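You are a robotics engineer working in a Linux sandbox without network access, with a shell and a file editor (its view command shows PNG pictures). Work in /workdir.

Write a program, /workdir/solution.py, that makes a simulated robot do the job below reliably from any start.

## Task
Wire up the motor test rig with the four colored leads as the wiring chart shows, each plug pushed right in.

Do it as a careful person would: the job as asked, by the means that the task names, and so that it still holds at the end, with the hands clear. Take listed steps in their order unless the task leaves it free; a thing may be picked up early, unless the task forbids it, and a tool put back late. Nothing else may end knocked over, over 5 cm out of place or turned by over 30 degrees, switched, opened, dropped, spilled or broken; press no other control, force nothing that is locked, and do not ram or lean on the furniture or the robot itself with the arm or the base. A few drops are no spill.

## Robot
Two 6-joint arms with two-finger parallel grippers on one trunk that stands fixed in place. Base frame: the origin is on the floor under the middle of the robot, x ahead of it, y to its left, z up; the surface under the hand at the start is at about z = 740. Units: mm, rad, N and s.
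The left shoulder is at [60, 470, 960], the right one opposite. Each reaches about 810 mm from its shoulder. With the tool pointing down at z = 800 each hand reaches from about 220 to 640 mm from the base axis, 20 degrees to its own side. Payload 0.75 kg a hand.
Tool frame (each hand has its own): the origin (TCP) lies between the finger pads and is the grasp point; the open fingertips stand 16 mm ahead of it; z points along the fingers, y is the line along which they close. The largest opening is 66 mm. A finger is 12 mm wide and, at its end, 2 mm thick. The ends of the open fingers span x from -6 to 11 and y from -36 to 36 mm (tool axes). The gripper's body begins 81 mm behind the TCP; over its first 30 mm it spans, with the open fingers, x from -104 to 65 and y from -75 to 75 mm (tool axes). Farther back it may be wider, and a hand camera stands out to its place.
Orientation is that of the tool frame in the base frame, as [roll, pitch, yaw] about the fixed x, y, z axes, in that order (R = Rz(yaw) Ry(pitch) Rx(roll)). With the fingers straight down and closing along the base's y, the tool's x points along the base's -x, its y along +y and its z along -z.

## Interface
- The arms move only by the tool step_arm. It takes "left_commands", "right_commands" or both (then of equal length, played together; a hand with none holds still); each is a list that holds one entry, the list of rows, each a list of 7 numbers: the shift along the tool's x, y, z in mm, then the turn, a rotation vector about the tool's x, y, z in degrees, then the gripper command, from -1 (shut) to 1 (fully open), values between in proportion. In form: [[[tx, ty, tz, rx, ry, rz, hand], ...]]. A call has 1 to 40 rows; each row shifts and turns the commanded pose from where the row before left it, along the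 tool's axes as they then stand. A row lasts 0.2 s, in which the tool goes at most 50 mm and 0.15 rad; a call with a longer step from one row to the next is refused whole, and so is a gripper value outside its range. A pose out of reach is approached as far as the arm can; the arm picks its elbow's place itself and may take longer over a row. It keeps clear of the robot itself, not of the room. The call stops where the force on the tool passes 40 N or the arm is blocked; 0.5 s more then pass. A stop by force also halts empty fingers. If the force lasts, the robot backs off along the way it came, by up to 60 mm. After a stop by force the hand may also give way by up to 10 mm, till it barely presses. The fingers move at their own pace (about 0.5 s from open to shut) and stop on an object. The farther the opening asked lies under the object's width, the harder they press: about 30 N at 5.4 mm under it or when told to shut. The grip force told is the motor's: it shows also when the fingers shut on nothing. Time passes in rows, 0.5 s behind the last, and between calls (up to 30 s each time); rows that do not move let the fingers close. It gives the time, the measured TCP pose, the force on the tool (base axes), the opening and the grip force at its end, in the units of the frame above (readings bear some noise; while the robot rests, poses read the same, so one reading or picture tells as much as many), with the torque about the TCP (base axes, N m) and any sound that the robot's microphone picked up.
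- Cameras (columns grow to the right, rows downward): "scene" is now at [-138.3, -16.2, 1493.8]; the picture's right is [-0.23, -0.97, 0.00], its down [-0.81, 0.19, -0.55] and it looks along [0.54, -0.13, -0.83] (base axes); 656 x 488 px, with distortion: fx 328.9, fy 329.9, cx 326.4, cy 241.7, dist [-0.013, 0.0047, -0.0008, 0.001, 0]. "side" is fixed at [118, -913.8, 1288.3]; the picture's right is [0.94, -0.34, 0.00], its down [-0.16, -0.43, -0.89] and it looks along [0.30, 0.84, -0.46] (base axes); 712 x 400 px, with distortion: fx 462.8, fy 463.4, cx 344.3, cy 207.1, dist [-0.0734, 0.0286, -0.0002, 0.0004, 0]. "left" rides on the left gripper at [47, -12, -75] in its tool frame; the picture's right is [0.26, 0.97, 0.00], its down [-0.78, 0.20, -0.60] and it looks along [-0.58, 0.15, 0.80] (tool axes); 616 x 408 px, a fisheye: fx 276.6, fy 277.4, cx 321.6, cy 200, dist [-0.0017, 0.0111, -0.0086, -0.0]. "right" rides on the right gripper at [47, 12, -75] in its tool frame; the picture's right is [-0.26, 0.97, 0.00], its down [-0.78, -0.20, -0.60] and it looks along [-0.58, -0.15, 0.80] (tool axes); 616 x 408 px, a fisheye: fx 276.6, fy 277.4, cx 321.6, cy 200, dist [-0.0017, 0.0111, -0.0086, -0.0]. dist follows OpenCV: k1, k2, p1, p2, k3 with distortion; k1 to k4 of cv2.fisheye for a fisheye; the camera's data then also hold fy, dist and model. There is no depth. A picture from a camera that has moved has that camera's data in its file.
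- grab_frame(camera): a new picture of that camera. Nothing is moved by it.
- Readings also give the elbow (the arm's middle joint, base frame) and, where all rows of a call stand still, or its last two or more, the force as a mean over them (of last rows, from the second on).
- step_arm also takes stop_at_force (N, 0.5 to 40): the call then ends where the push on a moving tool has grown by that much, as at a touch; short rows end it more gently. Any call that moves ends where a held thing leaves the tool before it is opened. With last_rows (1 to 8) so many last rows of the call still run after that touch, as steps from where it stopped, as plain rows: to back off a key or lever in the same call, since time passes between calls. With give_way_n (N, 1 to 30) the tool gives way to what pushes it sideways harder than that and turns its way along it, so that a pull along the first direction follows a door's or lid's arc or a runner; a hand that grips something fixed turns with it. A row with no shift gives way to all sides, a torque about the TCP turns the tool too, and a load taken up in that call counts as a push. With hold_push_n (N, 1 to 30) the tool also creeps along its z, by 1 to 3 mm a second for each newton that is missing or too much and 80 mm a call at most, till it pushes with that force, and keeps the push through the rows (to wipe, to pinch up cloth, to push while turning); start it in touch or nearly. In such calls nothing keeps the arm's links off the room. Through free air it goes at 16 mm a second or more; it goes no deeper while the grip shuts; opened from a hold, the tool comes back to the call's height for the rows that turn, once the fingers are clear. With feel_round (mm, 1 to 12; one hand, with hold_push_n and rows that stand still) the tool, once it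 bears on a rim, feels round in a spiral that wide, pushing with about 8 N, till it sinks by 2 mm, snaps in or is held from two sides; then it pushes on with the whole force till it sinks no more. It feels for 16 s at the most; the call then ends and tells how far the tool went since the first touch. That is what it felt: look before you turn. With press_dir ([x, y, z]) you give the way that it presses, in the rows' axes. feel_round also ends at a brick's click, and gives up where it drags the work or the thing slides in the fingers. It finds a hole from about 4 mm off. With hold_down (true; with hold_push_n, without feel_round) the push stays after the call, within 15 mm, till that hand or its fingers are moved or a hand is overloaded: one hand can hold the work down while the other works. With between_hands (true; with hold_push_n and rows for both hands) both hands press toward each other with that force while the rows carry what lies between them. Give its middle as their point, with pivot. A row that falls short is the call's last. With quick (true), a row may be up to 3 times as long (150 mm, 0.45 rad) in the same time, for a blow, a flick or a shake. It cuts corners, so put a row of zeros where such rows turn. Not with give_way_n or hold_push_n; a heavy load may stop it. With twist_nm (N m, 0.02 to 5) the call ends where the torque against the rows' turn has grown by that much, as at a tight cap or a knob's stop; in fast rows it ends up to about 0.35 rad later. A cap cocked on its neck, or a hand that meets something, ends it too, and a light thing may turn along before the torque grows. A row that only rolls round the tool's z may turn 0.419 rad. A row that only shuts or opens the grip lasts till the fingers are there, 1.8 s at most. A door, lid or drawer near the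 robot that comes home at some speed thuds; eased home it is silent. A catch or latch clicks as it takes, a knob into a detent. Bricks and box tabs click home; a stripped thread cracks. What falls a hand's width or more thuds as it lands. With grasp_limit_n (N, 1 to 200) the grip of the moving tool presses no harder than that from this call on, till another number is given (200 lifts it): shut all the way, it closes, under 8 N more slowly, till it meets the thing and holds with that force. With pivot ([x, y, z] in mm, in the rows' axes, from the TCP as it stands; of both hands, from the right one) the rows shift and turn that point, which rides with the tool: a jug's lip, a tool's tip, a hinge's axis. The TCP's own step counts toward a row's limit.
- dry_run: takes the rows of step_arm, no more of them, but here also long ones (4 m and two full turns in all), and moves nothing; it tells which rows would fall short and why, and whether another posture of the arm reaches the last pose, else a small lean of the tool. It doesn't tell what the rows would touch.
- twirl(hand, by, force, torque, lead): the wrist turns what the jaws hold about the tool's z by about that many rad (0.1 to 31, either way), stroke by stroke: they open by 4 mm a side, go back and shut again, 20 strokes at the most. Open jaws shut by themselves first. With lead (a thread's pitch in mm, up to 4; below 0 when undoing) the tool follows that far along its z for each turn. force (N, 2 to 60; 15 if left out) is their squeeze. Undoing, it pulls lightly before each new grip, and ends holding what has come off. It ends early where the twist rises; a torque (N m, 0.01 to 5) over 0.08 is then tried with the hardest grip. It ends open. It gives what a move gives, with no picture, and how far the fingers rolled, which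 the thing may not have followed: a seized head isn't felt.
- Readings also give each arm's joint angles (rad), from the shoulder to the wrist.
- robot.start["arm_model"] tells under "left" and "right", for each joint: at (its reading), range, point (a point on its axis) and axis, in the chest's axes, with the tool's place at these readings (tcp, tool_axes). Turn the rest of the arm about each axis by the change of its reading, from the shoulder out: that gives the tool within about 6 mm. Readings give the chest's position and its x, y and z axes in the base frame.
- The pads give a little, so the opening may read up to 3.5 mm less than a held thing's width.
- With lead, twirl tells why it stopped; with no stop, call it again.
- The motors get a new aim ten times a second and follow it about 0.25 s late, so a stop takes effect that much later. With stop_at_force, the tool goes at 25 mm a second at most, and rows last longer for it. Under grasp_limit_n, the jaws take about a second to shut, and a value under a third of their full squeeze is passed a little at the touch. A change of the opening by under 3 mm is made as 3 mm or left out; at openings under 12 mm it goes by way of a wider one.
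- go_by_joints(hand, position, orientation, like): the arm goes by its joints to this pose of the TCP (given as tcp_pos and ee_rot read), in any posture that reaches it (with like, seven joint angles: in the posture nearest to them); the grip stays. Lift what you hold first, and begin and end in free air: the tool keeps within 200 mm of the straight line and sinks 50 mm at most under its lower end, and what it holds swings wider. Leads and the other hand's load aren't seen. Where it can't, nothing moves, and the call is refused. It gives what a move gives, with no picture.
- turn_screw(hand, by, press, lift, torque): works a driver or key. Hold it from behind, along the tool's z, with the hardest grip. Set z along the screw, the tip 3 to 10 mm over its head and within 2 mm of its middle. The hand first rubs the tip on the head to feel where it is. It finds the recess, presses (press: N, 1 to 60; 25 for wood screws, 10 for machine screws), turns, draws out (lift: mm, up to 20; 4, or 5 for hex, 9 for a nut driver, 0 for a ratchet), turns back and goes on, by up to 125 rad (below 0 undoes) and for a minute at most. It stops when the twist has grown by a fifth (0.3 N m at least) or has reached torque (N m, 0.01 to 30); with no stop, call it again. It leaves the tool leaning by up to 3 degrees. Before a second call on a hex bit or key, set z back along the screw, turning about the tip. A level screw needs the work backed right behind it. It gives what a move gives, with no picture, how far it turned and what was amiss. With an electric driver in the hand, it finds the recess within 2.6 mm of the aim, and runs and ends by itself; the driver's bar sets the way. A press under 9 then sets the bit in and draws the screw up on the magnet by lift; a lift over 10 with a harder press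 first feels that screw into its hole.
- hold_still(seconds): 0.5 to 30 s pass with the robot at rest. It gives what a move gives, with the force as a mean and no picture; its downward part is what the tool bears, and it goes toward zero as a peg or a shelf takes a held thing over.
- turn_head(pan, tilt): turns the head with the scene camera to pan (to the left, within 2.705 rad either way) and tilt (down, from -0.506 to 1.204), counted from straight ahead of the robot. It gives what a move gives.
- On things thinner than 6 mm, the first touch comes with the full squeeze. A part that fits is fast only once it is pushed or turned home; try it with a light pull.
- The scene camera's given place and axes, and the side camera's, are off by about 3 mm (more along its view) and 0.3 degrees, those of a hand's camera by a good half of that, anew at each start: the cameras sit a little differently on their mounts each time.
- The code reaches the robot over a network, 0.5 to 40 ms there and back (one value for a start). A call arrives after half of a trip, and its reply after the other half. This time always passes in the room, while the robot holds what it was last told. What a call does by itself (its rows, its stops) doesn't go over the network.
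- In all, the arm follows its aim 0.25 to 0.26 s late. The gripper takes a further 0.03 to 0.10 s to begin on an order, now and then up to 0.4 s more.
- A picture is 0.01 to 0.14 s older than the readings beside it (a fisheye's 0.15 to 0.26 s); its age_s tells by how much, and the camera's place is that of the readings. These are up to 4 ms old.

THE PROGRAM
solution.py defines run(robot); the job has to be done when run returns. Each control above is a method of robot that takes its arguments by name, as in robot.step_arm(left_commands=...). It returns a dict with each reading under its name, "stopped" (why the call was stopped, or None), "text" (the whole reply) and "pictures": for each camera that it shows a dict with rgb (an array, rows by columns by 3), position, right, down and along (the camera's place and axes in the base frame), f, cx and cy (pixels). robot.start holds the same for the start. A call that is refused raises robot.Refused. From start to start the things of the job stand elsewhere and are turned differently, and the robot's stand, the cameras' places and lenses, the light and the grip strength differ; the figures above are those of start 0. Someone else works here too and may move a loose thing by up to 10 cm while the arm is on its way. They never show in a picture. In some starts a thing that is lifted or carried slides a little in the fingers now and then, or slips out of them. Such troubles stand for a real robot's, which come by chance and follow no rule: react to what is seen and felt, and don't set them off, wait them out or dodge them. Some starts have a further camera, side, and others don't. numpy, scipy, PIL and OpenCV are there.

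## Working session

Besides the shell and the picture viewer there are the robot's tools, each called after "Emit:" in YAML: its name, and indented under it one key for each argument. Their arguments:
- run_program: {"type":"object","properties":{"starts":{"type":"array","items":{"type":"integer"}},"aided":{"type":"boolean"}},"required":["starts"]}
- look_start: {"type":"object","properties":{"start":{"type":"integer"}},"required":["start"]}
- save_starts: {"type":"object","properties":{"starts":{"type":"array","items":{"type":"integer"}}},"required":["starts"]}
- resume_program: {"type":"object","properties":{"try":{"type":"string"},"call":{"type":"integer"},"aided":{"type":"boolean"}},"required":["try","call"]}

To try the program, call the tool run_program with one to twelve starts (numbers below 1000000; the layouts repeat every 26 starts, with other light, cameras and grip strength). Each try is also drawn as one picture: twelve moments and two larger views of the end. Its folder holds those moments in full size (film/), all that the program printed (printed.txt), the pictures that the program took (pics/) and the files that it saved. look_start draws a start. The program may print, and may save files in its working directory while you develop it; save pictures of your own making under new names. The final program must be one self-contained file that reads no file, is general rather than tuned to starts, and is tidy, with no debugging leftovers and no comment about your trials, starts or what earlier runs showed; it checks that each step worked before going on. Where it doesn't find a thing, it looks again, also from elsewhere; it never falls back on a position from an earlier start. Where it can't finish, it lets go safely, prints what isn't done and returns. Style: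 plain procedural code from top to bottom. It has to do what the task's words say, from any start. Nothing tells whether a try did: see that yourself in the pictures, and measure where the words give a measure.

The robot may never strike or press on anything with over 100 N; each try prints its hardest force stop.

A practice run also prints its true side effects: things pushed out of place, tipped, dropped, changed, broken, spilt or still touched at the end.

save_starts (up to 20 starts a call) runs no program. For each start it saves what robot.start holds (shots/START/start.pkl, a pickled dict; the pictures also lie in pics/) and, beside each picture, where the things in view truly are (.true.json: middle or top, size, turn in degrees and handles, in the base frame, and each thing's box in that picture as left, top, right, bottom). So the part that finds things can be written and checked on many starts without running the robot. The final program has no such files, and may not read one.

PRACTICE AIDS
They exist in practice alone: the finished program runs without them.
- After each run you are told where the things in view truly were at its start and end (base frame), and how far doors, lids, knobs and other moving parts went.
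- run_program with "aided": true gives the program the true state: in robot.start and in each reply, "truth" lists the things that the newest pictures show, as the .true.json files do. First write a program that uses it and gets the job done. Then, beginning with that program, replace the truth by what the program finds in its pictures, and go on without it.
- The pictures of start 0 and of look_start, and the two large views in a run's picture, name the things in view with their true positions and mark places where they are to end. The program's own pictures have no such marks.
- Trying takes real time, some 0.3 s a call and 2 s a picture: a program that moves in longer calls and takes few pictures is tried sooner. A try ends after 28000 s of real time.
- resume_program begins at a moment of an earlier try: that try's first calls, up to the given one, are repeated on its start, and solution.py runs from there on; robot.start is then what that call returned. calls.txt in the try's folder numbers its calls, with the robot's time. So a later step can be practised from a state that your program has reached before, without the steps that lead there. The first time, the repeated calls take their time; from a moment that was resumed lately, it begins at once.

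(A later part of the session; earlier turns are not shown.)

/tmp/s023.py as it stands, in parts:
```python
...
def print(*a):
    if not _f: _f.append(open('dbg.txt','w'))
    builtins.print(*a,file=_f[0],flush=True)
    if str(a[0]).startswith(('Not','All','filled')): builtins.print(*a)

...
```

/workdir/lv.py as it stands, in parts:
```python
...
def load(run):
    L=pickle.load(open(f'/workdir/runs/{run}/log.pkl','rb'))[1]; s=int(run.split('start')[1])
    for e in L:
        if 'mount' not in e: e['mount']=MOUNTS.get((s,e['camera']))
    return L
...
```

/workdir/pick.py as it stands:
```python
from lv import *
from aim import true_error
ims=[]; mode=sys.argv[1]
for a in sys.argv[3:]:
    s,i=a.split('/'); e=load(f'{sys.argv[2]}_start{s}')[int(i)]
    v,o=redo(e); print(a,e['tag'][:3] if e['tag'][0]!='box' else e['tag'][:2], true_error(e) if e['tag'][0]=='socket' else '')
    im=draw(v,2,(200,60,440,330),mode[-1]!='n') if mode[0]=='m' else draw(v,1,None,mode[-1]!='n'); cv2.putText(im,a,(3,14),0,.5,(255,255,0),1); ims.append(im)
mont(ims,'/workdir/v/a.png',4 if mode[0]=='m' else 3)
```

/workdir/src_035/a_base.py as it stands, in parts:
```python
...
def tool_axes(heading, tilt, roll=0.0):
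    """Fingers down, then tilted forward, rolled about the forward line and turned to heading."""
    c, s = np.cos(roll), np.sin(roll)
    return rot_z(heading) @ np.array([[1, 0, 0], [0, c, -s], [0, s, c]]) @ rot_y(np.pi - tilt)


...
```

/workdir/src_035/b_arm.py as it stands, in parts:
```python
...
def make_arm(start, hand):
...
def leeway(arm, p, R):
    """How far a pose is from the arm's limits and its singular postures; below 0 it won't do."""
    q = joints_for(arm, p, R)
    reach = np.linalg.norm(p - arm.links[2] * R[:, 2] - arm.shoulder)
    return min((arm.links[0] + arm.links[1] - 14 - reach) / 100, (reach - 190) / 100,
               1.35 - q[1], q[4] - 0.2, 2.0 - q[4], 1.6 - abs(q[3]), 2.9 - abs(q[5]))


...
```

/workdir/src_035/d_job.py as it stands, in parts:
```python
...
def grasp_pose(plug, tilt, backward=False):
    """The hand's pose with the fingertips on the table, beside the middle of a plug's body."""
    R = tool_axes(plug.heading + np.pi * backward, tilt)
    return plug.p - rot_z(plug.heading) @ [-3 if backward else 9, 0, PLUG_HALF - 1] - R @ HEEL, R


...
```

View /workdir/v/a.png

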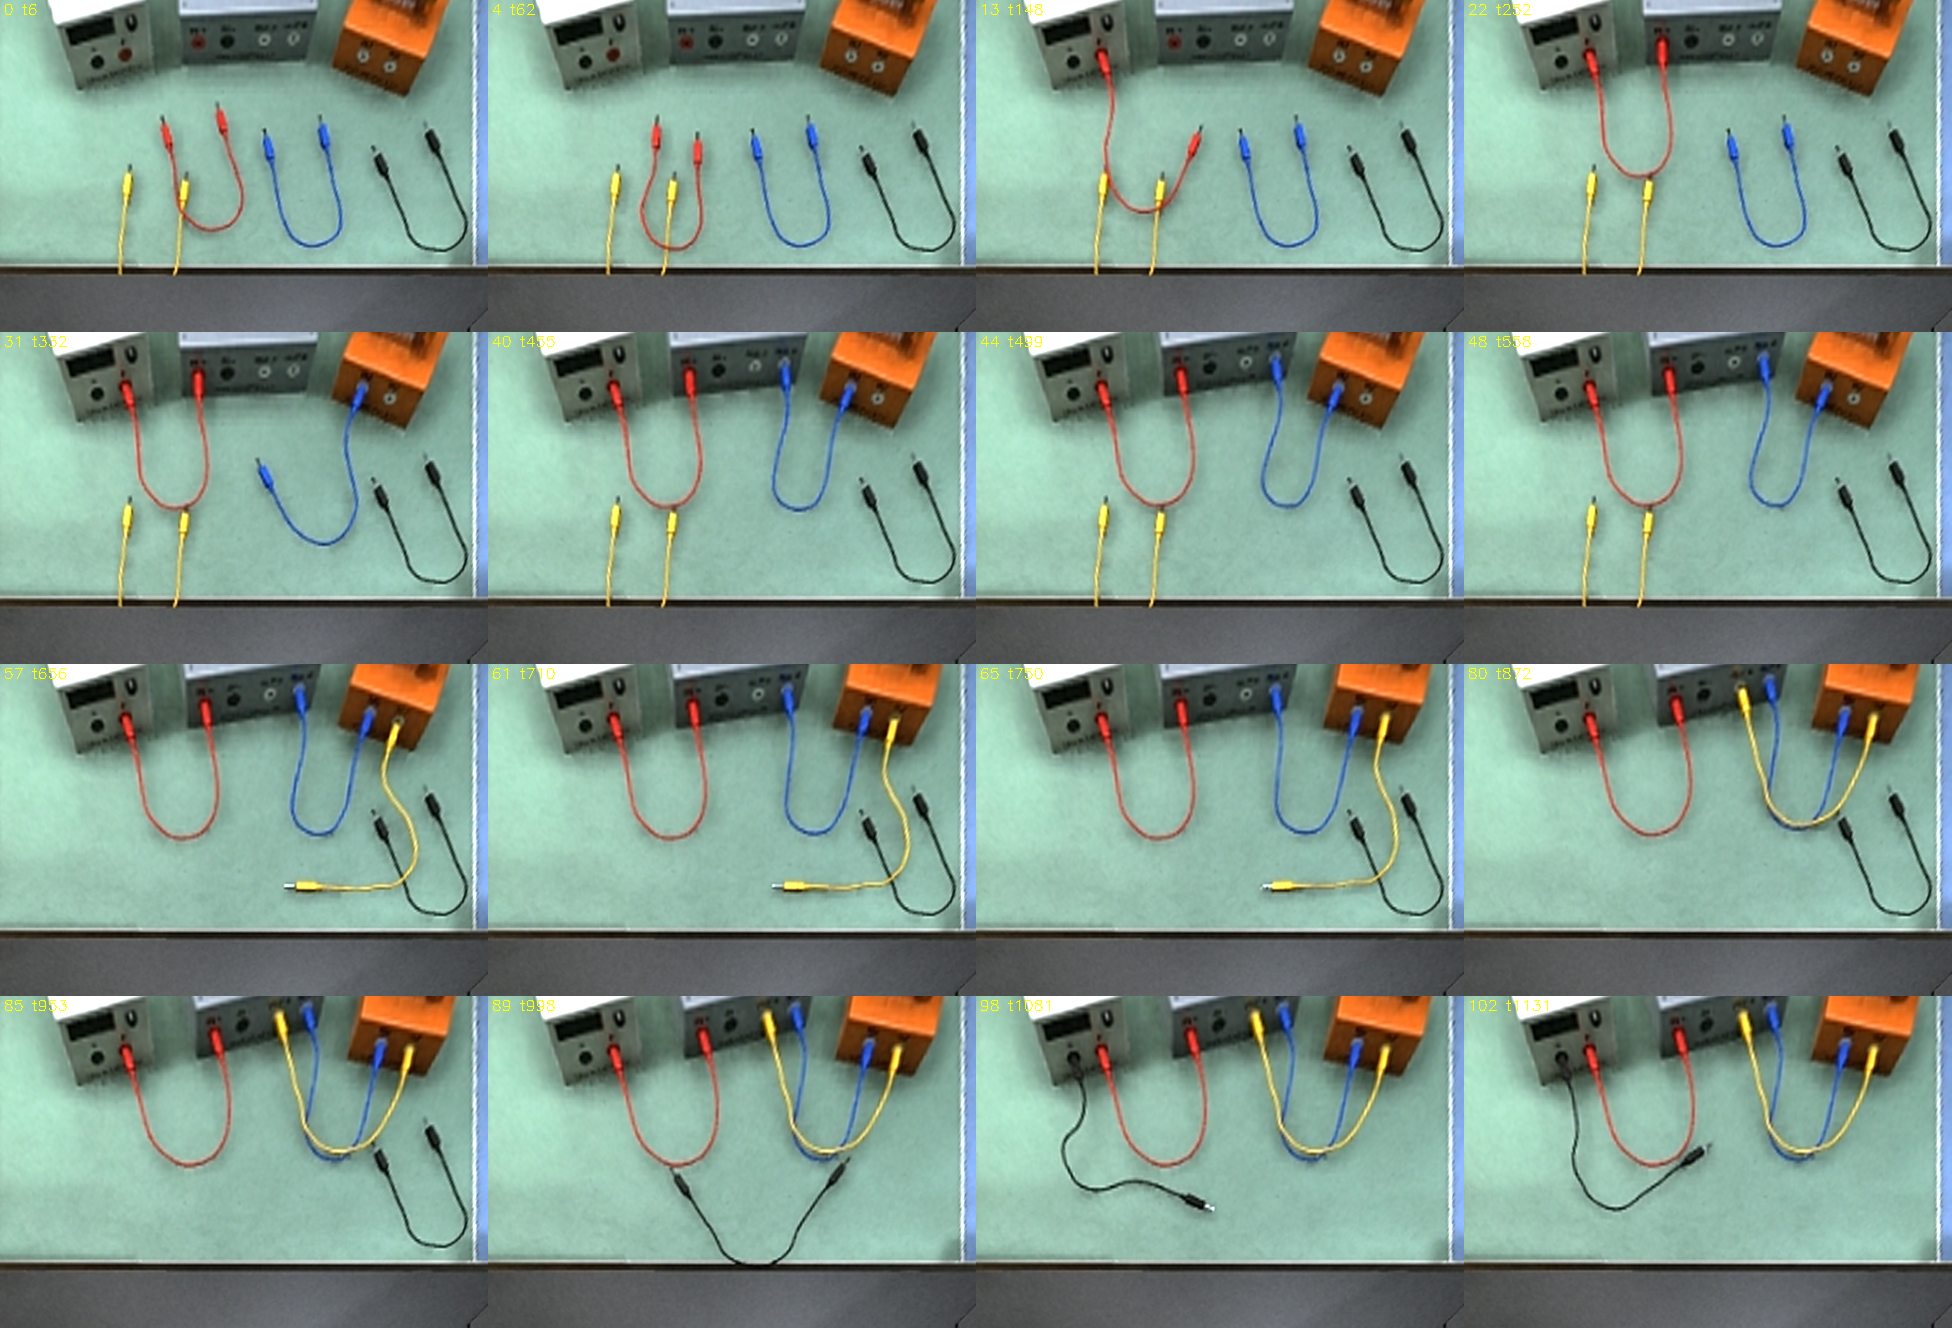

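```bash
cd /workdir && python lv.py 035_start21 | tr ' ' '\n' | sed -n '108,124p' | tr '\n' ' '; python lv.py 035_start6 | tr ' ' '\n' | tail -8 | tr '\n' ' '; python pick.py fn 035 21/113 21/114 21/117 21/119 21/120 21/121 6/14 6/75 6/76 2>&1 | grep -v "^   " | cut -c1-60; ls runs/035_start21/film
```

```text
107:hover 108:near 109:near 110:survey 111:hover 112:near 113:near 114:box 115:socket 116:socket 117:socket 118:socket 119:check 120:survey 121:survey 122:survey 123:survey 69:survey 70:hover 71:hover 72:survey 73:hover 74:near 75:near 76:box 21/113 ('near', 'black', namespace(p=array([416.5, -32.9, 75
21/114 ('box', ('controller', 'IN-')) 
21/117 ('socket', 'black', ('controller', 'IN-')) (array([-9
21/119 ('check', 'black', ('controller', 'IN-')) 
21/120 ('survey', {'supply': (array([536.9, 145.9, 740. ]), 
21/121 ('survey', {'supply': (array([536.9, 145.9, 740. ]), 
6/14 ('box', ('motor', 'M1')) 
6/75 ('near', 'yellow', namespace(p=array([358.7,  -8.1, 745
6/76 ('box', ('controller', 'OUT A')) 
00_0s.png
01_96s.png
02_230s.png
03_557s.png
04_749s.png
05_1053s.png
06_1337s.png
07_1363s.png
08_1387s.png
09_1418s.png
10_1444s.png
11_1462s.png
```

View /workdir/v/a.png

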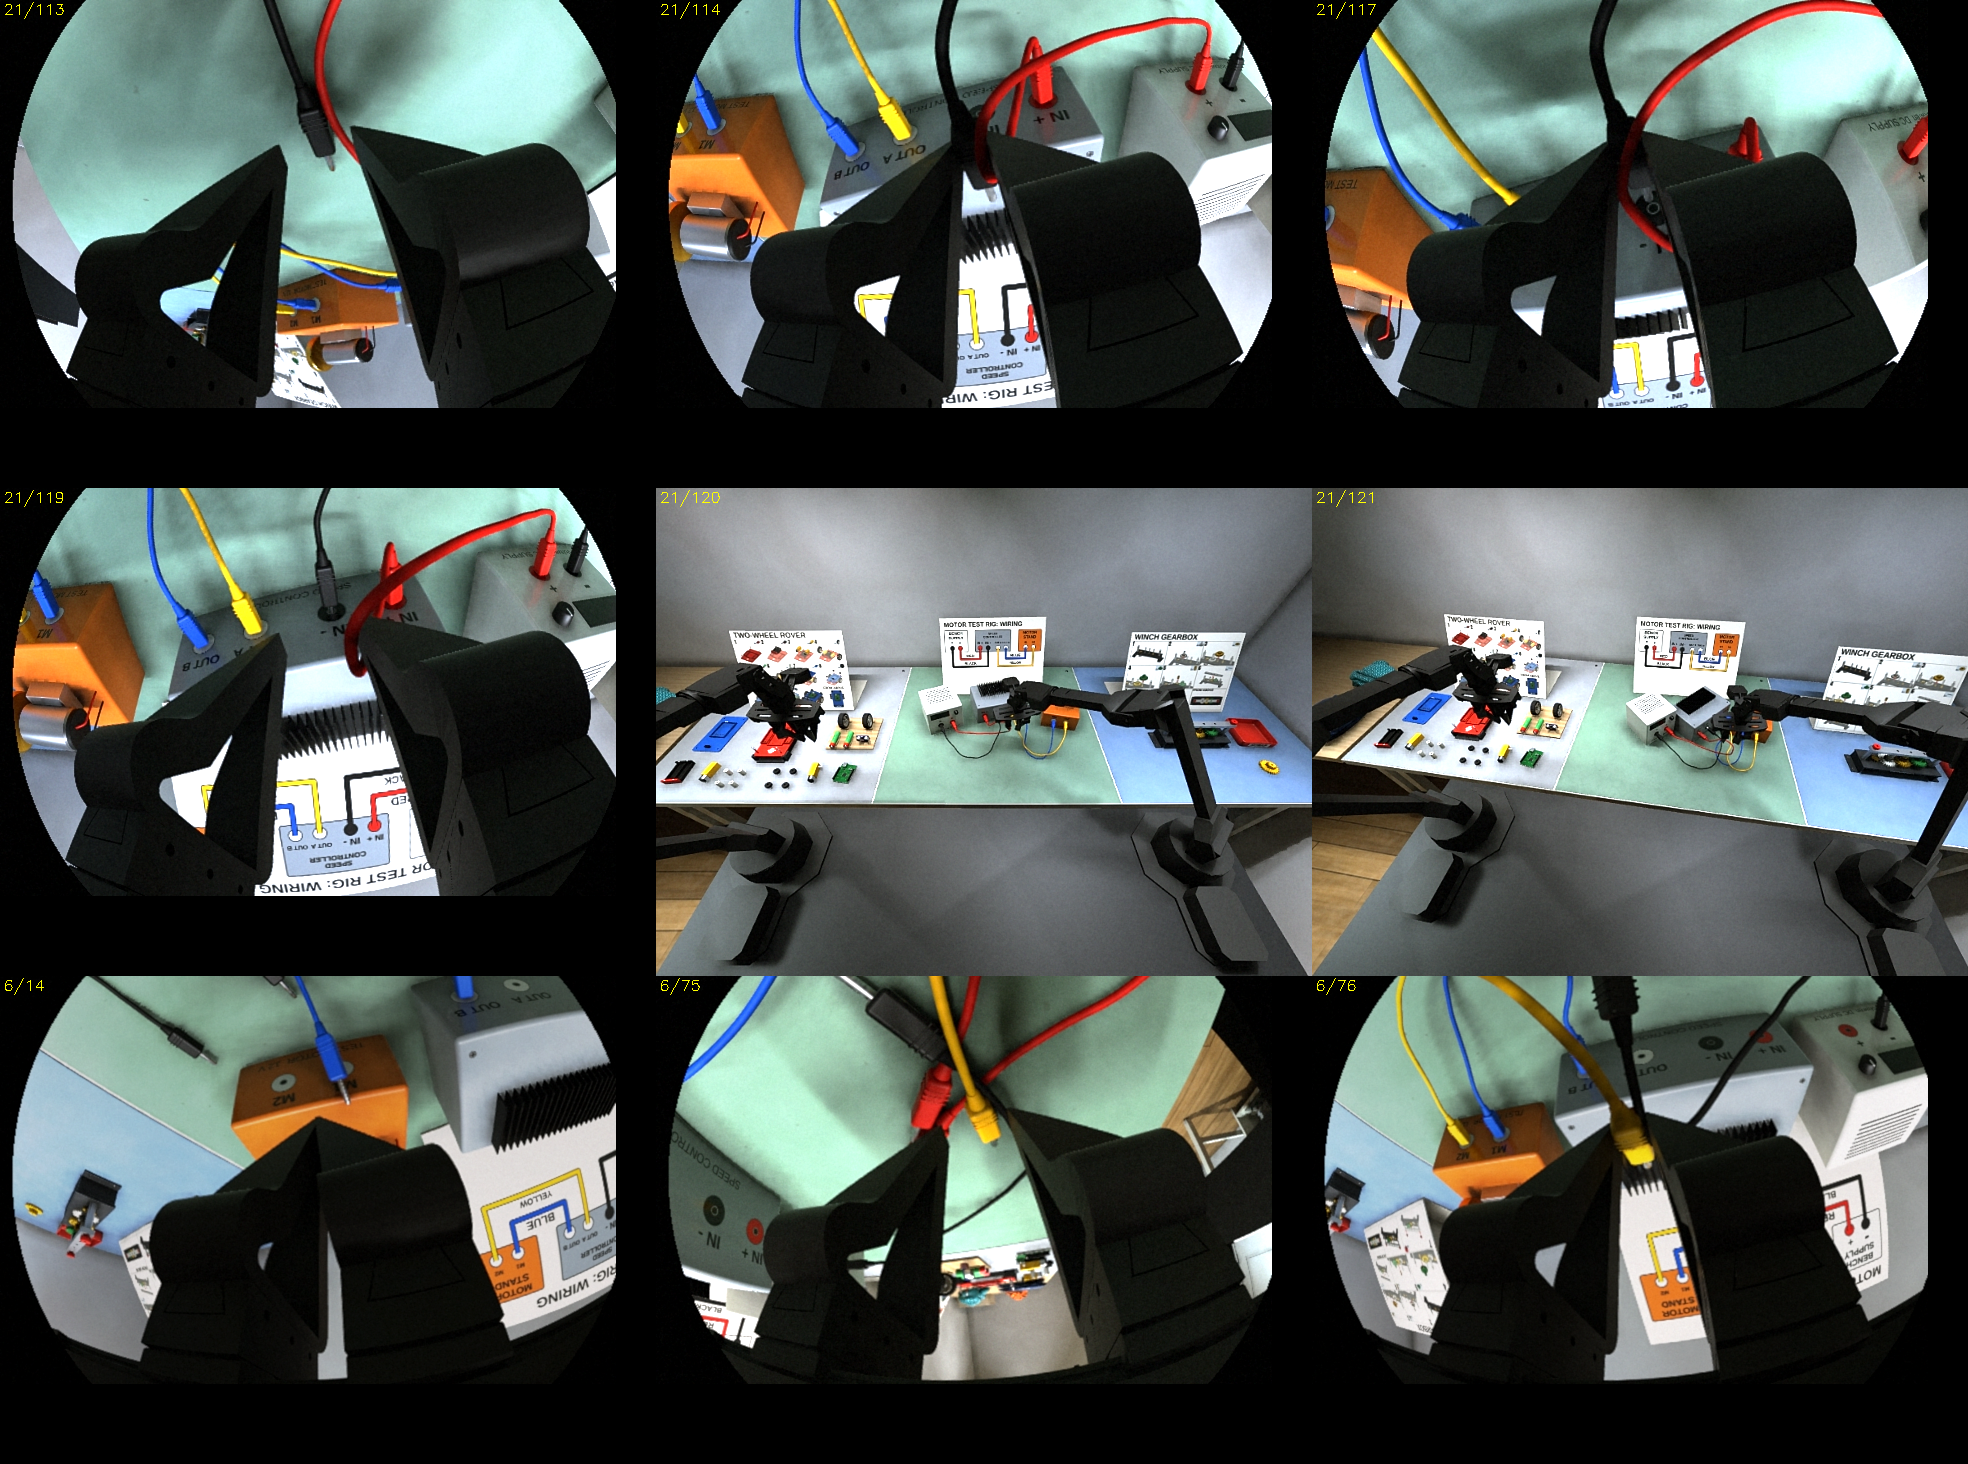

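```bash
cd /workdir
cat > /tmp/env.py <<'EOF'
import sys; sys.path.insert(0,'/tmp')
from h import *
import builtins
st=pickle.load(open('shots/0/start.pkl','rb')); arm=make_arm(st,'right'); builtins.print(arm.shoulder,arm.links)
for z in (1060,1110):
  builtins.print('z',z,'best tilt range at radial heading; rows x, cols y=-450..250')
  for x in (280,350,420,490):
    o=[]
    for y in range(-450,251,100):
        h=np.arctan2(y+470,x-60); ok=[t for t in np.arange(0,1.6,.1) if leeway(arm,np.array([x,y,z]),tool_axes(h,t))>.1]
        o.append('%.1f-%.1f'%(min(ok),max(ok)) if ok else '   -   ')
    builtins.print(x,' '.join(o))
rig=SimpleNamespace()
for tilt in (0,.45):
  builtins.print('tilt',tilt,'max y of right hand for heading -180..150')
  for x in (270,330,390,450):
    o=[]
    for h in range(-180,180,30):
        ys=[y for y in range(-300,300,10) if all(leeway(arm,p-b*R[:,2],R)>0.03 for p,R in [grasp_pose(SimpleNamespace(p=np.array([x,y,745.5]),heading=np.radians(h)),tilt)] for b in (0,115))]
        o.append('%d:%s'%(h,max(ys) if ys else '-'))
    builtins.print(x,' '.join(o))
EOF
python /tmp/env.py
```

```text
[  59.8 -470.1  959.9] [305.88 300.02 199.71]
z 1060 best tilt range at radial heading; rows x, cols y=-450..250
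280 0.0-1.0 0.0-1.1 0.0-1.0 0.0-0.9 0.0-0.9 0.4-1.0 0.8-1.0    -   
350 0.0-1.0 0.0-1.0 0.0-0.9 0.0-0.9 0.1-0.9 0.5-1.0 0.9-1.1    -   
420 0.0-0.9 0.0-0.9 0.0-0.9 0.0-0.9 0.3-0.9 0.7-1.0 1.1-1.1    -   
490 0.0-0.9 0.0-0.9 0.0-0.9 0.2-0.9 0.5-1.0 0.9-1.1    -       -   
z 1110 best tilt range at radial heading; rows x, cols y=-450..250
280 0.0-1.3 0.0-1.3 0.0-1.1 0.0-1.0 0.1-1.0 0.5-1.0 0.9-1.1    -   
350 0.0-1.2 0.0-1.1 0.0-1.1 0.0-1.0 0.3-1.0 0.6-1.1 1.0-1.2    -   
420 0.0-1.1 0.0-1.1 0.0-1.0 0.1-1.0 0.4-1.0 0.8-1.1 1.2-1.2    -   
490 0.0-1.0 0.0-1.0 0.1-1.0 0.4-1.0 0.6-1.1 1.0-1.2    -       -   
tilt 0 max y of right hand for heading -180..150
270 -180:60 -150:60 -120:-270 -90:60 -60:60 -30:60 0:60 30:60 60:60 90:60 120:60 150:60
330 -180:40 -150:40 -120:-210 -90:40 -60:40 -30:40 0:40 30:40 60:40 90:40 120:40 150:40
390 -180:0 -150:0 -120:-150 -90:0 -60:0 -30:0 0:0 30:0 60:0 90:0 120:0 150:0
450 -180:-50 -150:-50 -120:-90 -90:-50 -60:-50 -30:-50 0:-50 30:-50 60:-50 90:-50 120:-50 150:-50
tilt 0.45 max y of right hand for heading -180..150
270 -180:-10 -150:-70 -120:- -90:-80 -60:-30 -30:30 0:90 30:140 60:160 90:160 120:130 150:70
330 -180:-70 -150:-120 -120:- -90:-100 -60:-50 -30:20 0:80 30:120 60:140 90:130 120:90 150:30
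390 -180:-140 -150:- -120:-230 -90:-140 -60:-80 -30:0 0:60 30:100 60:110 90:100 120:50 150:-40
450 -180:-240 -150:- -120:-250 -90:-190 -60:-110 -30:-30 0:20 30:60 60:80 90:50 120:-10 150:-130
```

```bash
cd /workdir; ls; cat src/a_base.py; cat src/b_arm.py
```

```text
__pycache__
aim.py
aim2.pkl
aim2.py
build.py
cam0.py
dbg.py
e1.py
e2.py
ed.py
exp
fails.py
frfit.py
h_backup.py
heldstat.py
hold_study.py
ins.py
kin0.py
lib0.py
lv.py
mont.py
mot.py
mounts.pkl
pick.py
pics
plan_test.py
runs
sh.py
shots
slide.py
solution.py
src
src_028
src_030
src_031
src_032
src_035
start0
strained.py
sv.py
v
vis.py
"""Wires up the motor test rig as its wiring chart shows.

The head camera reads the chart and finds the three boxes and the loose plugs. Each plug is
taken by the hand that reaches it, or laid down for the other hand, aimed at its socket with
the hand's camera and pushed straight in till it snaps. Units: mm, rad and N.
"""
import itertools
from types import SimpleNamespace
import pickle  #D

import cv2
import numpy as np
from scipy.ndimage import gaussian_filter1d
from scipy.spatial import cKDTree
from scipy.spatial.transform import Rotation
np.set_printoptions(precision=1, suppress=True, linewidth=200)  #D
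LOG, TAG, NUDGES = [], [None], []  #D

TABLE = 740.0
UP = np.array([0, 0, 1.0])
HANDS = {'left': 1, 'right': -1}
OTHER = {'left': 'right', 'right': 'left'}

# Weights of red, green and blue under which a thing is brighter than what surrounds it.
BRIGHT = np.array([0.3, 0.5, 0.2])
PALE = np.array([0, 0.5, 0.5])
TINT = {'red': np.array([0.7, -0.7, 0]), 'blue': np.array([-0.6, 0, 0.6]),
        'yellow': np.array([0.6, 0, -0.6]), 'black': -BRIGHT}

# A box's frame lies at the foot of the middle of its face: x into the box, y left, z up.
# The sockets are listed from left to right, as on the chart: y, radius and tint of the disc.
BOXES = {
    'supply': dict(half=65, foot=-0.5, top=108.8, height=112,
                   sockets={'-': (22, 9.9, -BRIGHT), '+': (-22, 9.45, TINT['red'])}),
    'controller': dict(half=100, foot=1.0, top=82.2, height=98,
                       sockets={'IN+': (72, 9.45, TINT['red']), 'IN-': (28, 9.9, -BRIGHT),
                                'OUT A': (-28, 9.3, BRIGHT), 'OUT B': (-72, 9.3, BRIGHT)}),
    'motor': dict(half=65, foot=2.6, top=70.6, height=132,
                  sockets={'M1': (22, 9.4, PALE), 'M2': (-22, 9.4, PALE)}),
}
BOX_DEPTH = 130
SOCKET_HEIGHT = 40.0
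SOCKETS = [(box, label) for box in BOXES for label in BOXES[box]['sockets']]

# A plug's frame lies in the middle of its square body, with x along the pin.
PLUG_HALF = 5.5
PLUG_FRONT = 15.0
PIN = 18.0
PIN_TIP = np.array([33.3, 0, -0.3])
LEAD = 305.0     # from plug to plug

# The edges of a finger that its hand's camera sees, from the pad: two ends and the outward direction.
FINGER_EDGES = np.array([[(9.55, 4.15, 11.6), (14.55, 14.85, -13.1), (1, 1, 0)],
                         [(6.7, 0, 16.1), (0.3, -0.1, 15.95), (0, -1, 0)],
                         [(-2.9, 0.45, 10.4), (-14.45, 3.65, -21.4), (0, -1, 0)]])

JOINT_STIFFNESS = np.array([148, 230, 350, 65, 200, 10.0])   # N m per rad
# By how much each joint's command leads it once it moves backward or forward, with the arm drawn in.
JOINT_LEAD = np.array([[-3, 7.5, -6.5, -2, -5, -2], [3, 18.5, 6.5, 2, 1, 2]]) * 1e-3
LEAD_SPREAD = np.array([1.5, 7, 3, 2, 2, 2]) * 1e-3
HEEL = np.array([9, 0, 16.0])   # the edge of the fingertips that is lowest when they tilt forward
OPEN = 26.0      # opening of the fingers around a plug
HELD = 10.0      # opening read with a plug between the fingers
HOVER = 115.0    # distance from which a plug is first looked at
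OVER_SOCKET = np.array([-50, 0, 125.0])   # place of the hand from which it sees a box's face


# ---------------------------------------------------------------- geometry

def rot(vector):
    return Rotation.from_rotvec(vector).as_matrix()


def rot_y(angle):
    c, s = np.cos(angle), np.sin(angle)
    return np.array([[c, 0, s], [0, 1, 0], [-s, 0, c]])


def rot_z(angle):
    c, s = np.cos(angle), np.sin(angle)
    return np.array([[c, -s, 0], [s, c, 0], [0, 0, 1]])


def rotvec(R):
    return Rotation.from_matrix(R).as_rotvec()


def heading_of(R):
    return np.arctan2(R[1, 0], R[0, 0])


def wrap(angle):
    return (angle + np.pi) % (2 * np.pi) - np.pi


def unit(v):
    return v / (np.linalg.norm(v, axis=-1, keepdims=True) + 1e-9)


def ramp(value, low, high):
    return np.clip((value - low) / (high - low), 0, 1)


def grid(xs, ys, zs):
    return np.array(list(itertools.product(xs, ys, zs)), float)


def tool_axes(heading, tilt, roll=0.0):
    """Fingers down, then tilted forward, rolled about the forward line and turned to heading."""
    c, s = np.cos(roll), np.sin(roll)
    return rot_z(heading) @ np.array([[1, 0, 0], [0, c, -s], [0, s, c]]) @ rot_y(np.pi - tilt)


def tool_angles(R):
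    heading, roll, pitch = Rotation.from_matrix(R @ rot_y(np.pi)).as_euler('ZXY')
    return np.array([heading, -pitch, roll])


def socket_offset(socket):
    return np.array([0, BOXES[socket[0]]['sockets'][socket[1]][0], SOCKET_HEIGHT])


def socket_pose(rig, socket):
    p, R = rig.boxes[socket[0]]
    return p + R @ socket_offset(socket), R


def free_sockets(rig, colour):
    return [socket for socket in rig.wiring[colour] if socket not in rig.filled]


def blocks_of(rig):
    """The boxes, the supply's knob and the plugs that are in: a box's name and two corners in its frame."""
    blocks = [(name, (0, -b['half'], 0), (BOX_DEPTH, b['half'], b['height'])) for name, b in BOXES.items()]
    blocks.append(('supply', (-12, -52, 80), (0, -28, 104)))
    return blocks + [(s[0], socket_offset(s) - (45, 6, 6), socket_offset(s) + (0, 6, 6)) for s in rig.filled]


def finger_points(opening, side):
    """Points on the outline of one finger, in the tool's frame."""
    points = []
    for up in np.linspace(0, 96, 9):
        wide = min(5 + 0.38 * up, 27)
        inner, outer = opening / 2 + 0.11 * up, opening / 2 + min(2 + 0.5 * up, 30)
        points += [grid([2.5 - wide, 2.5, 2.5 + wide], [side * inner], [17 - up]),
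                   grid([2.5 - 0.7 * wide, 2.5, 2.5 + 0.7 * wide], [side * outer], [17 - up])]
    return np.vstack(points)


HAND_POINTS = np.vstack([
    finger_points(OPEN, 1), finger_points(OPEN, -1),
    grid([-30, 30], np.linspace(-75, 75, 9), [-81]),
    grid(np.linspace(-115, -40, 5), [-22, 0, 22], [-85]),
    grid([45, 65], [-22, 0, 22], [-65])])
WRIST_POINTS = np.vstack([
    grid([-30, 30], np.linspace(-75, 75, 7), [-110]),
    grid(np.linspace(-115, -40, 4), [-22, 22], [-140]),
    grid([-30, 30], [-30, 30], [-140, -170, -200, -230])])
HAND_AND_PLUG_POINTS = np.vstack([HAND_POINTS, grid([-34, -20, 25], [0], [12, 34])])


# ---------------------------------------------------------------- the arms

def make_arm(start, hand):
    model = start['arm_model'][hand]
    points = np.array(model['point'] + [model['tcp']]) @ np.array(start['chest axes'])
    shoulder, elbow, wrist, tcp = points[[1, 3, 5, 7]] + start['chest position']
    return SimpleNamespace(
        shoulder=shoulder, links=np.linalg.norm([elbow - shoulder, wrist - elbow, tcp - wrist], axis=1),
        lead=JOINT_LEAD.copy(), command=None, camera=None, grip=1.0, parked=False)


def joints_for(arm, p, R):
    """Waist, shoulder, elbow, forearm roll, wrist pitch and wrist roll for a pose of the tool."""
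    upper, fore, tool = arm.links
    w = p - tool * R[:, 2] - arm.shoulder
    waist = np.arctan2(w[1], w[0])
    elbow = np.arccos(np.clip((w @ w - upper ** 2 - fore ** 2) / (2 * upper * fore), -1, 1))
    shoulder = (np.arctan2(np.hypot(w[0], w[1]), w[2])
                - np.arctan2(fore * np.sin(elbow), upper + fore * np.cos(elbow)))
    M = (rot_z(waist) @ rot_y(shoulder + elbow)).T @ R
    return np.array([waist, shoulder, elbow, np.arctan2(M[1, 2], M[0, 2]),
                     np.arccos(np.clip(M[2, 2], -1, 1)), np.arctan2(M[2, 1], -M[2, 0])])


def pose_for(arm, q):
    upper = rot_z(q[0]) @ rot_y(q[1])
    fore = upper @ rot_y(q[2])
    tool = fore @ rot_z(q[3]) @ rot_y(q[4]) @ rot_z(q[5])
    return arm.shoulder + arm.links @ np.array([upper[:, 2], fore[:, 2], tool[:, 2]]), tool


def leads_at(arm, q):
    """The joints' leads in a posture: the shoulder's sag and friction grow as the arm reaches out."""
    out = arm.links[:2] @ np.sin([q[1], q[1] + q[2]])
    return arm.lead - np.outer([87e-6 * out, 17e-6 * out], np.eye(6)[1])


def spring_for(arm, q, force):
    """By how much the joints' commands have to be wound up for a force at the tool."""
    levers = np.array([pose_for(arm, q + d)[0] - pose_for(arm, q)[0] for d in 1e-5 * np.eye(6)]) * 100
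    return levers @ force / JOINT_STIFFNESS


def pressing(arm, p, R, force):
    """The command with which the tool, held at this pose, presses with about this force."""
    q = joints_for(arm, p, R)
    leads, spring = leads_at(arm, q), spring_for(arm, q, force)
    return pose_for(arm, q + spring + np.clip(np.mean(leads, 0) + spring, *leads))


def leeway(arm, p, R):
    """How far a pose is from the arm's limits and its singular postures; below 0 it won't do."""
    q = joints_for(arm, p, R)
    reach = np.linalg.norm(p - arm.links[2] * R[:, 2] - arm.shoulder)
    return min((arm.links[0] + arm.links[1] - 14 - reach) / 100, (reach - 190) / 100,
               1.35 - q[1], q[4] - 0.2, 2.0 - q[4], 1.6 - abs(q[3]), 2.9 - abs(q[5]))


def clearance(rig, p, R, points=HAND_POINTS):
    """Distance from the hand to the things of the rig and to the chart behind it."""
    blocks = blocks_of(rig) + [('controller', (210, -250, 0), (400, 250, 400))]
    placed = points @ R.T + p
    local = {name: (placed - at) @ axes for name, (at, axes) in rig.boxes.items()}
    least = np.inf
    for name, low, high in blocks:
        out = np.maximum(low - local[name], local[name] - high)
        inside = np.minimum(out.max(1), 0)
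        least = min(least, (np.linalg.norm(np.maximum(out, 0), axis=1) + inside).min())
    return least


def body_of(arm, p, R):
    """Points on the hand, the wrist and the forearm for a pose of the tool."""
    q = joints_for(arm, p, R)
    fore = rot_z(q[0]) @ rot_y(q[1] + q[2])
    forearm = grid([-25, 25], [-25, 25], np.linspace(0, -arm.links[1], 8)) @ fore.T - arm.links[2] * R[:, 2]
    return p + np.vstack([np.vstack([HAND_POINTS, WRIST_POINTS]) @ R.T, forearm])


def measured(bot, hand):
    return (np.array(bot.reply[hand + '_tcp_pos'], float),
            Rotation.from_euler('xyz', bot.reply[hand + '_ee_rot']).as_matrix())


def force_on(bot, hand):
    return np.array(bot.reply.get(hand + '_mean force', bot.reply[hand + '_contact_force']))


def holds_plug(bot, hand):
    return bot.arms[hand].grip < -0.9 and bot.reply[hand + '_opening'] > HELD - 3


def note(bot, reply):
    bot.reply = reply
    bot.snaps += 'snap' in reply['text']
    bot.pops += 'pop' in reply['text']


def send(bot, hand, poses, still=0, step=35.0, **options):
    """Commands the tool through the poses, then rests; False if the robot stopped on the way."""
    arm = bot.arms[hand]
    arm.parked = False
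    track = [arm.command]
    for p, R in poses:
        p0, R0 = track[-1]
        turn = rotvec(R0.T @ R)
        n = int(np.ceil(max(np.linalg.norm(p - p0) / step, np.linalg.norm(turn) / 0.13, 0.5)))
        track += [(p0 + (p - p0) * i / n, R0 @ rot(turn * i / n)) for i in range(1, n + 1)]
    track += [track[-1]] * still
    for first in range(0, len(track) - 1, 40):
        part = track[first:first + 41]
        rows = [np.r_[(p - p0) @ R0, np.degrees(rotvec(R0.T @ R)), arm.grip].tolist()
                for (p0, R0), (p, R) in zip(part, part[1:])]
        note(bot, bot.robot.step_arm(**{hand + '_commands': [rows]}, **options))
        arm.command = part[-1]
        extra = [l for l in bot.reply['text'].split('\n') if not l.startswith(('left', 'right', 'chest', 'head ', 't:', 'stops so'))]  #D
        if extra: print('   !', hand, round(bot.reply['t']), [e[:200] for e in extra])  #D
        if bot.reply['stopped']:
            arm.command = measured(bot, hand)
            return False
    return True


def set_fingers(bot, hand, opening):
    bot.arms[hand].grip = opening / 33 - 1
    return send(bot, hand, [], still=4)


def nudge(bot, hand, p, R, free=True, still=0):
    """A short, exact move: each joint's command leads by what its friction takes, as learnt in free air."""
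    arm = bot.arms[hand]
    now, goal = joints_for(arm, *measured(bot, hand)), joints_for(arm, p, R)
    way, (low, high) = wrap(goal - now), leads_at(arm, goal)
    resting = np.clip(wrap(joints_for(arm, *arm.command) - now), 0.85 * low + 0.15 * high, 0.15 * low + 0.85 * high)
    lead = np.where(way > 0.001, high, np.where(way < -0.001, low, resting))
    done = send(bot, hand, [pose_for(arm, goal + lead)], still, step=20)
    if done and free:
        short = np.clip(wrap(goal - joints_for(arm, *measured(bot, hand))), -0.015, 0.015)
        arm.lead += short * (np.abs(way) > 0.001) * np.where([way < 0, way > 0], 0.75, 0.5)
        arm.lead = np.clip(arm.lead, JOINT_LEAD - 0.018, JOINT_LEAD + 0.018)
        half = np.diff(JOINT_LEAD, axis=0)[0] / 2
        spread = np.clip(np.diff(arm.lead, axis=0)[0] / 2 - half, -LEAD_SPREAD, LEAD_SPREAD)
        arm.lead = np.mean(arm.lead, 0) + np.outer([-1, 1], half + spread)
    NUDGES.append((hand, free, way, wrap(goal - joints_for(arm, *measured(bot, hand))), measured(bot, hand)[0] - p, arm.lead - JOINT_LEAD))  #D
    return done


def settle(bot, hand, p, R, within=1.5, tries=3):
    for _ in range(tries):
        if not nudge(bot, hand, p, R):
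            return False
        if np.linalg.norm(measured(bot, hand)[0] - p) < within:
            break
    return True


def touch_down(bot, hand, p, R, doubt):
    """Lowers the fingertips till they touch, which is expected within doubt of p."""
    if not (settle(bot, hand, p + (doubt + 4) * UP, R, 2) and nudge(bot, hand, p + doubt * UP, R, still=2)):
        return False
    bearing = min(force_on(bot, hand)[2], 5)
    for height in np.arange(doubt - 2.5, -doubt - 4, -2.5):
        if not nudge(bot, hand, p + height * UP, R, free=False, still=2):
            return False
        if measured(bot, hand)[0][2] > p[2] + height + 1.2 and force_on(bot, hand)[2] > bearing + 3:
            break
    print('   down', measured(bot, hand)[0] - p, height, force_on(bot, hand), round(bearing, 1))  #D
    return True


def press_through(bot, hand, poses, force):
    """Leads the tool through close-set poses while it presses with a force."""
    arm = bot.arms[hand]
    track = np.array([joints_for(arm, *pose) for pose in poses])
    low, high = leads_at(arm, track[0])
    leads = (high + low) / 2 + (high - low) / 2 * np.tanh(np.diff(track, axis=0) / 0.0006)
    aims = track + np.vstack([leads[:1], leads]) + spring_for(arm, track[0], force)
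    return send(bot, hand, [pose_for(arm, aim) for aim in aims], step=45)


def path_through(stations):
    """Close-set poses through stations given as x, y, z, heading, tilt and roll."""
    poses = []
    for a, b in zip(stations, stations[1:]):
        n = int(np.ceil(max(np.linalg.norm((b - a)[:3]) / 32, np.linalg.norm((b - a)[3:]) / 0.11) - 0.01))
        poses += [(s[:3], tool_axes(*s[3:])) for s in np.linspace(a, b, n + 1)[1:]]
    return poses


def travel(bot, rig, hand, p, R):
    """Goes to a pose in free air by the lowest way that keeps off the boxes and the arm's limits."""
    arm = bot.arms[hand]
    points = HAND_AND_PLUG_POINTS if holds_plug(bot, hand) else HAND_POINTS
    other = cKDTree(body_of(bot.arms[OTHER[hand]], *measured(bot, OTHER[hand])))

    def station(p, R):
        angles, waist = tool_angles(R), joints_for(arm, p, R)[0]
        return np.r_[p, waist + wrap(angles[0] - waist), angles[1:]]

    def margin(p, R):
        apart = other.query(body_of(arm, p, R))[0].min()
        return min(leeway(arm, p, R) + 0.05, (clearance(rig, p, R, points) - 18) / 100, (apart - 50) / 100)

    begin, end = station(*arm.command), station(p, R)
    enough = min(0, margin(*arm.command), margin(p, R)) - 0.01
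    best = None
    for height, tilt in itertools.product((85, 130, 185, 240), (None, 0.15, 0.0, 0.4)):
        over = np.array([begin, end])
        over[:, 2] = np.maximum(over[:, 2], TABLE + height)
        middle = [] if tilt is None else [np.r_[np.mean(over, 0)[:4], tilt, 0]]
        poses = path_through([begin, over[0], *middle, over[1], end]) or [(p, R)]
        worst = min(margin(*pose) for pose in poses)
        if best is None or worst > best[0]:
            best = worst, poses
        if worst >= enough:
            break
    if best[0] < enough or height > 130 or tilt is not None: print('   path', hand, round(best[0], 2), round(enough, 2), height, tilt)  #D
    return send(bot, hand, best[1])


def park(bot, rig, hand):
    """Takes the hand out of the head camera's view and out of the other hand's way."""
    arm = bot.arms[hand]
    if arm.parked:
        return
    pose = np.array([290, 430 * HANDS[hand], 1000.0]), tool_axes(0, 0.1)
    if rig.boxes:
        arm.parked = travel(bot, rig, hand, *pose)
    else:
        arm.parked = send(bot, hand, [pose], step=45)
```

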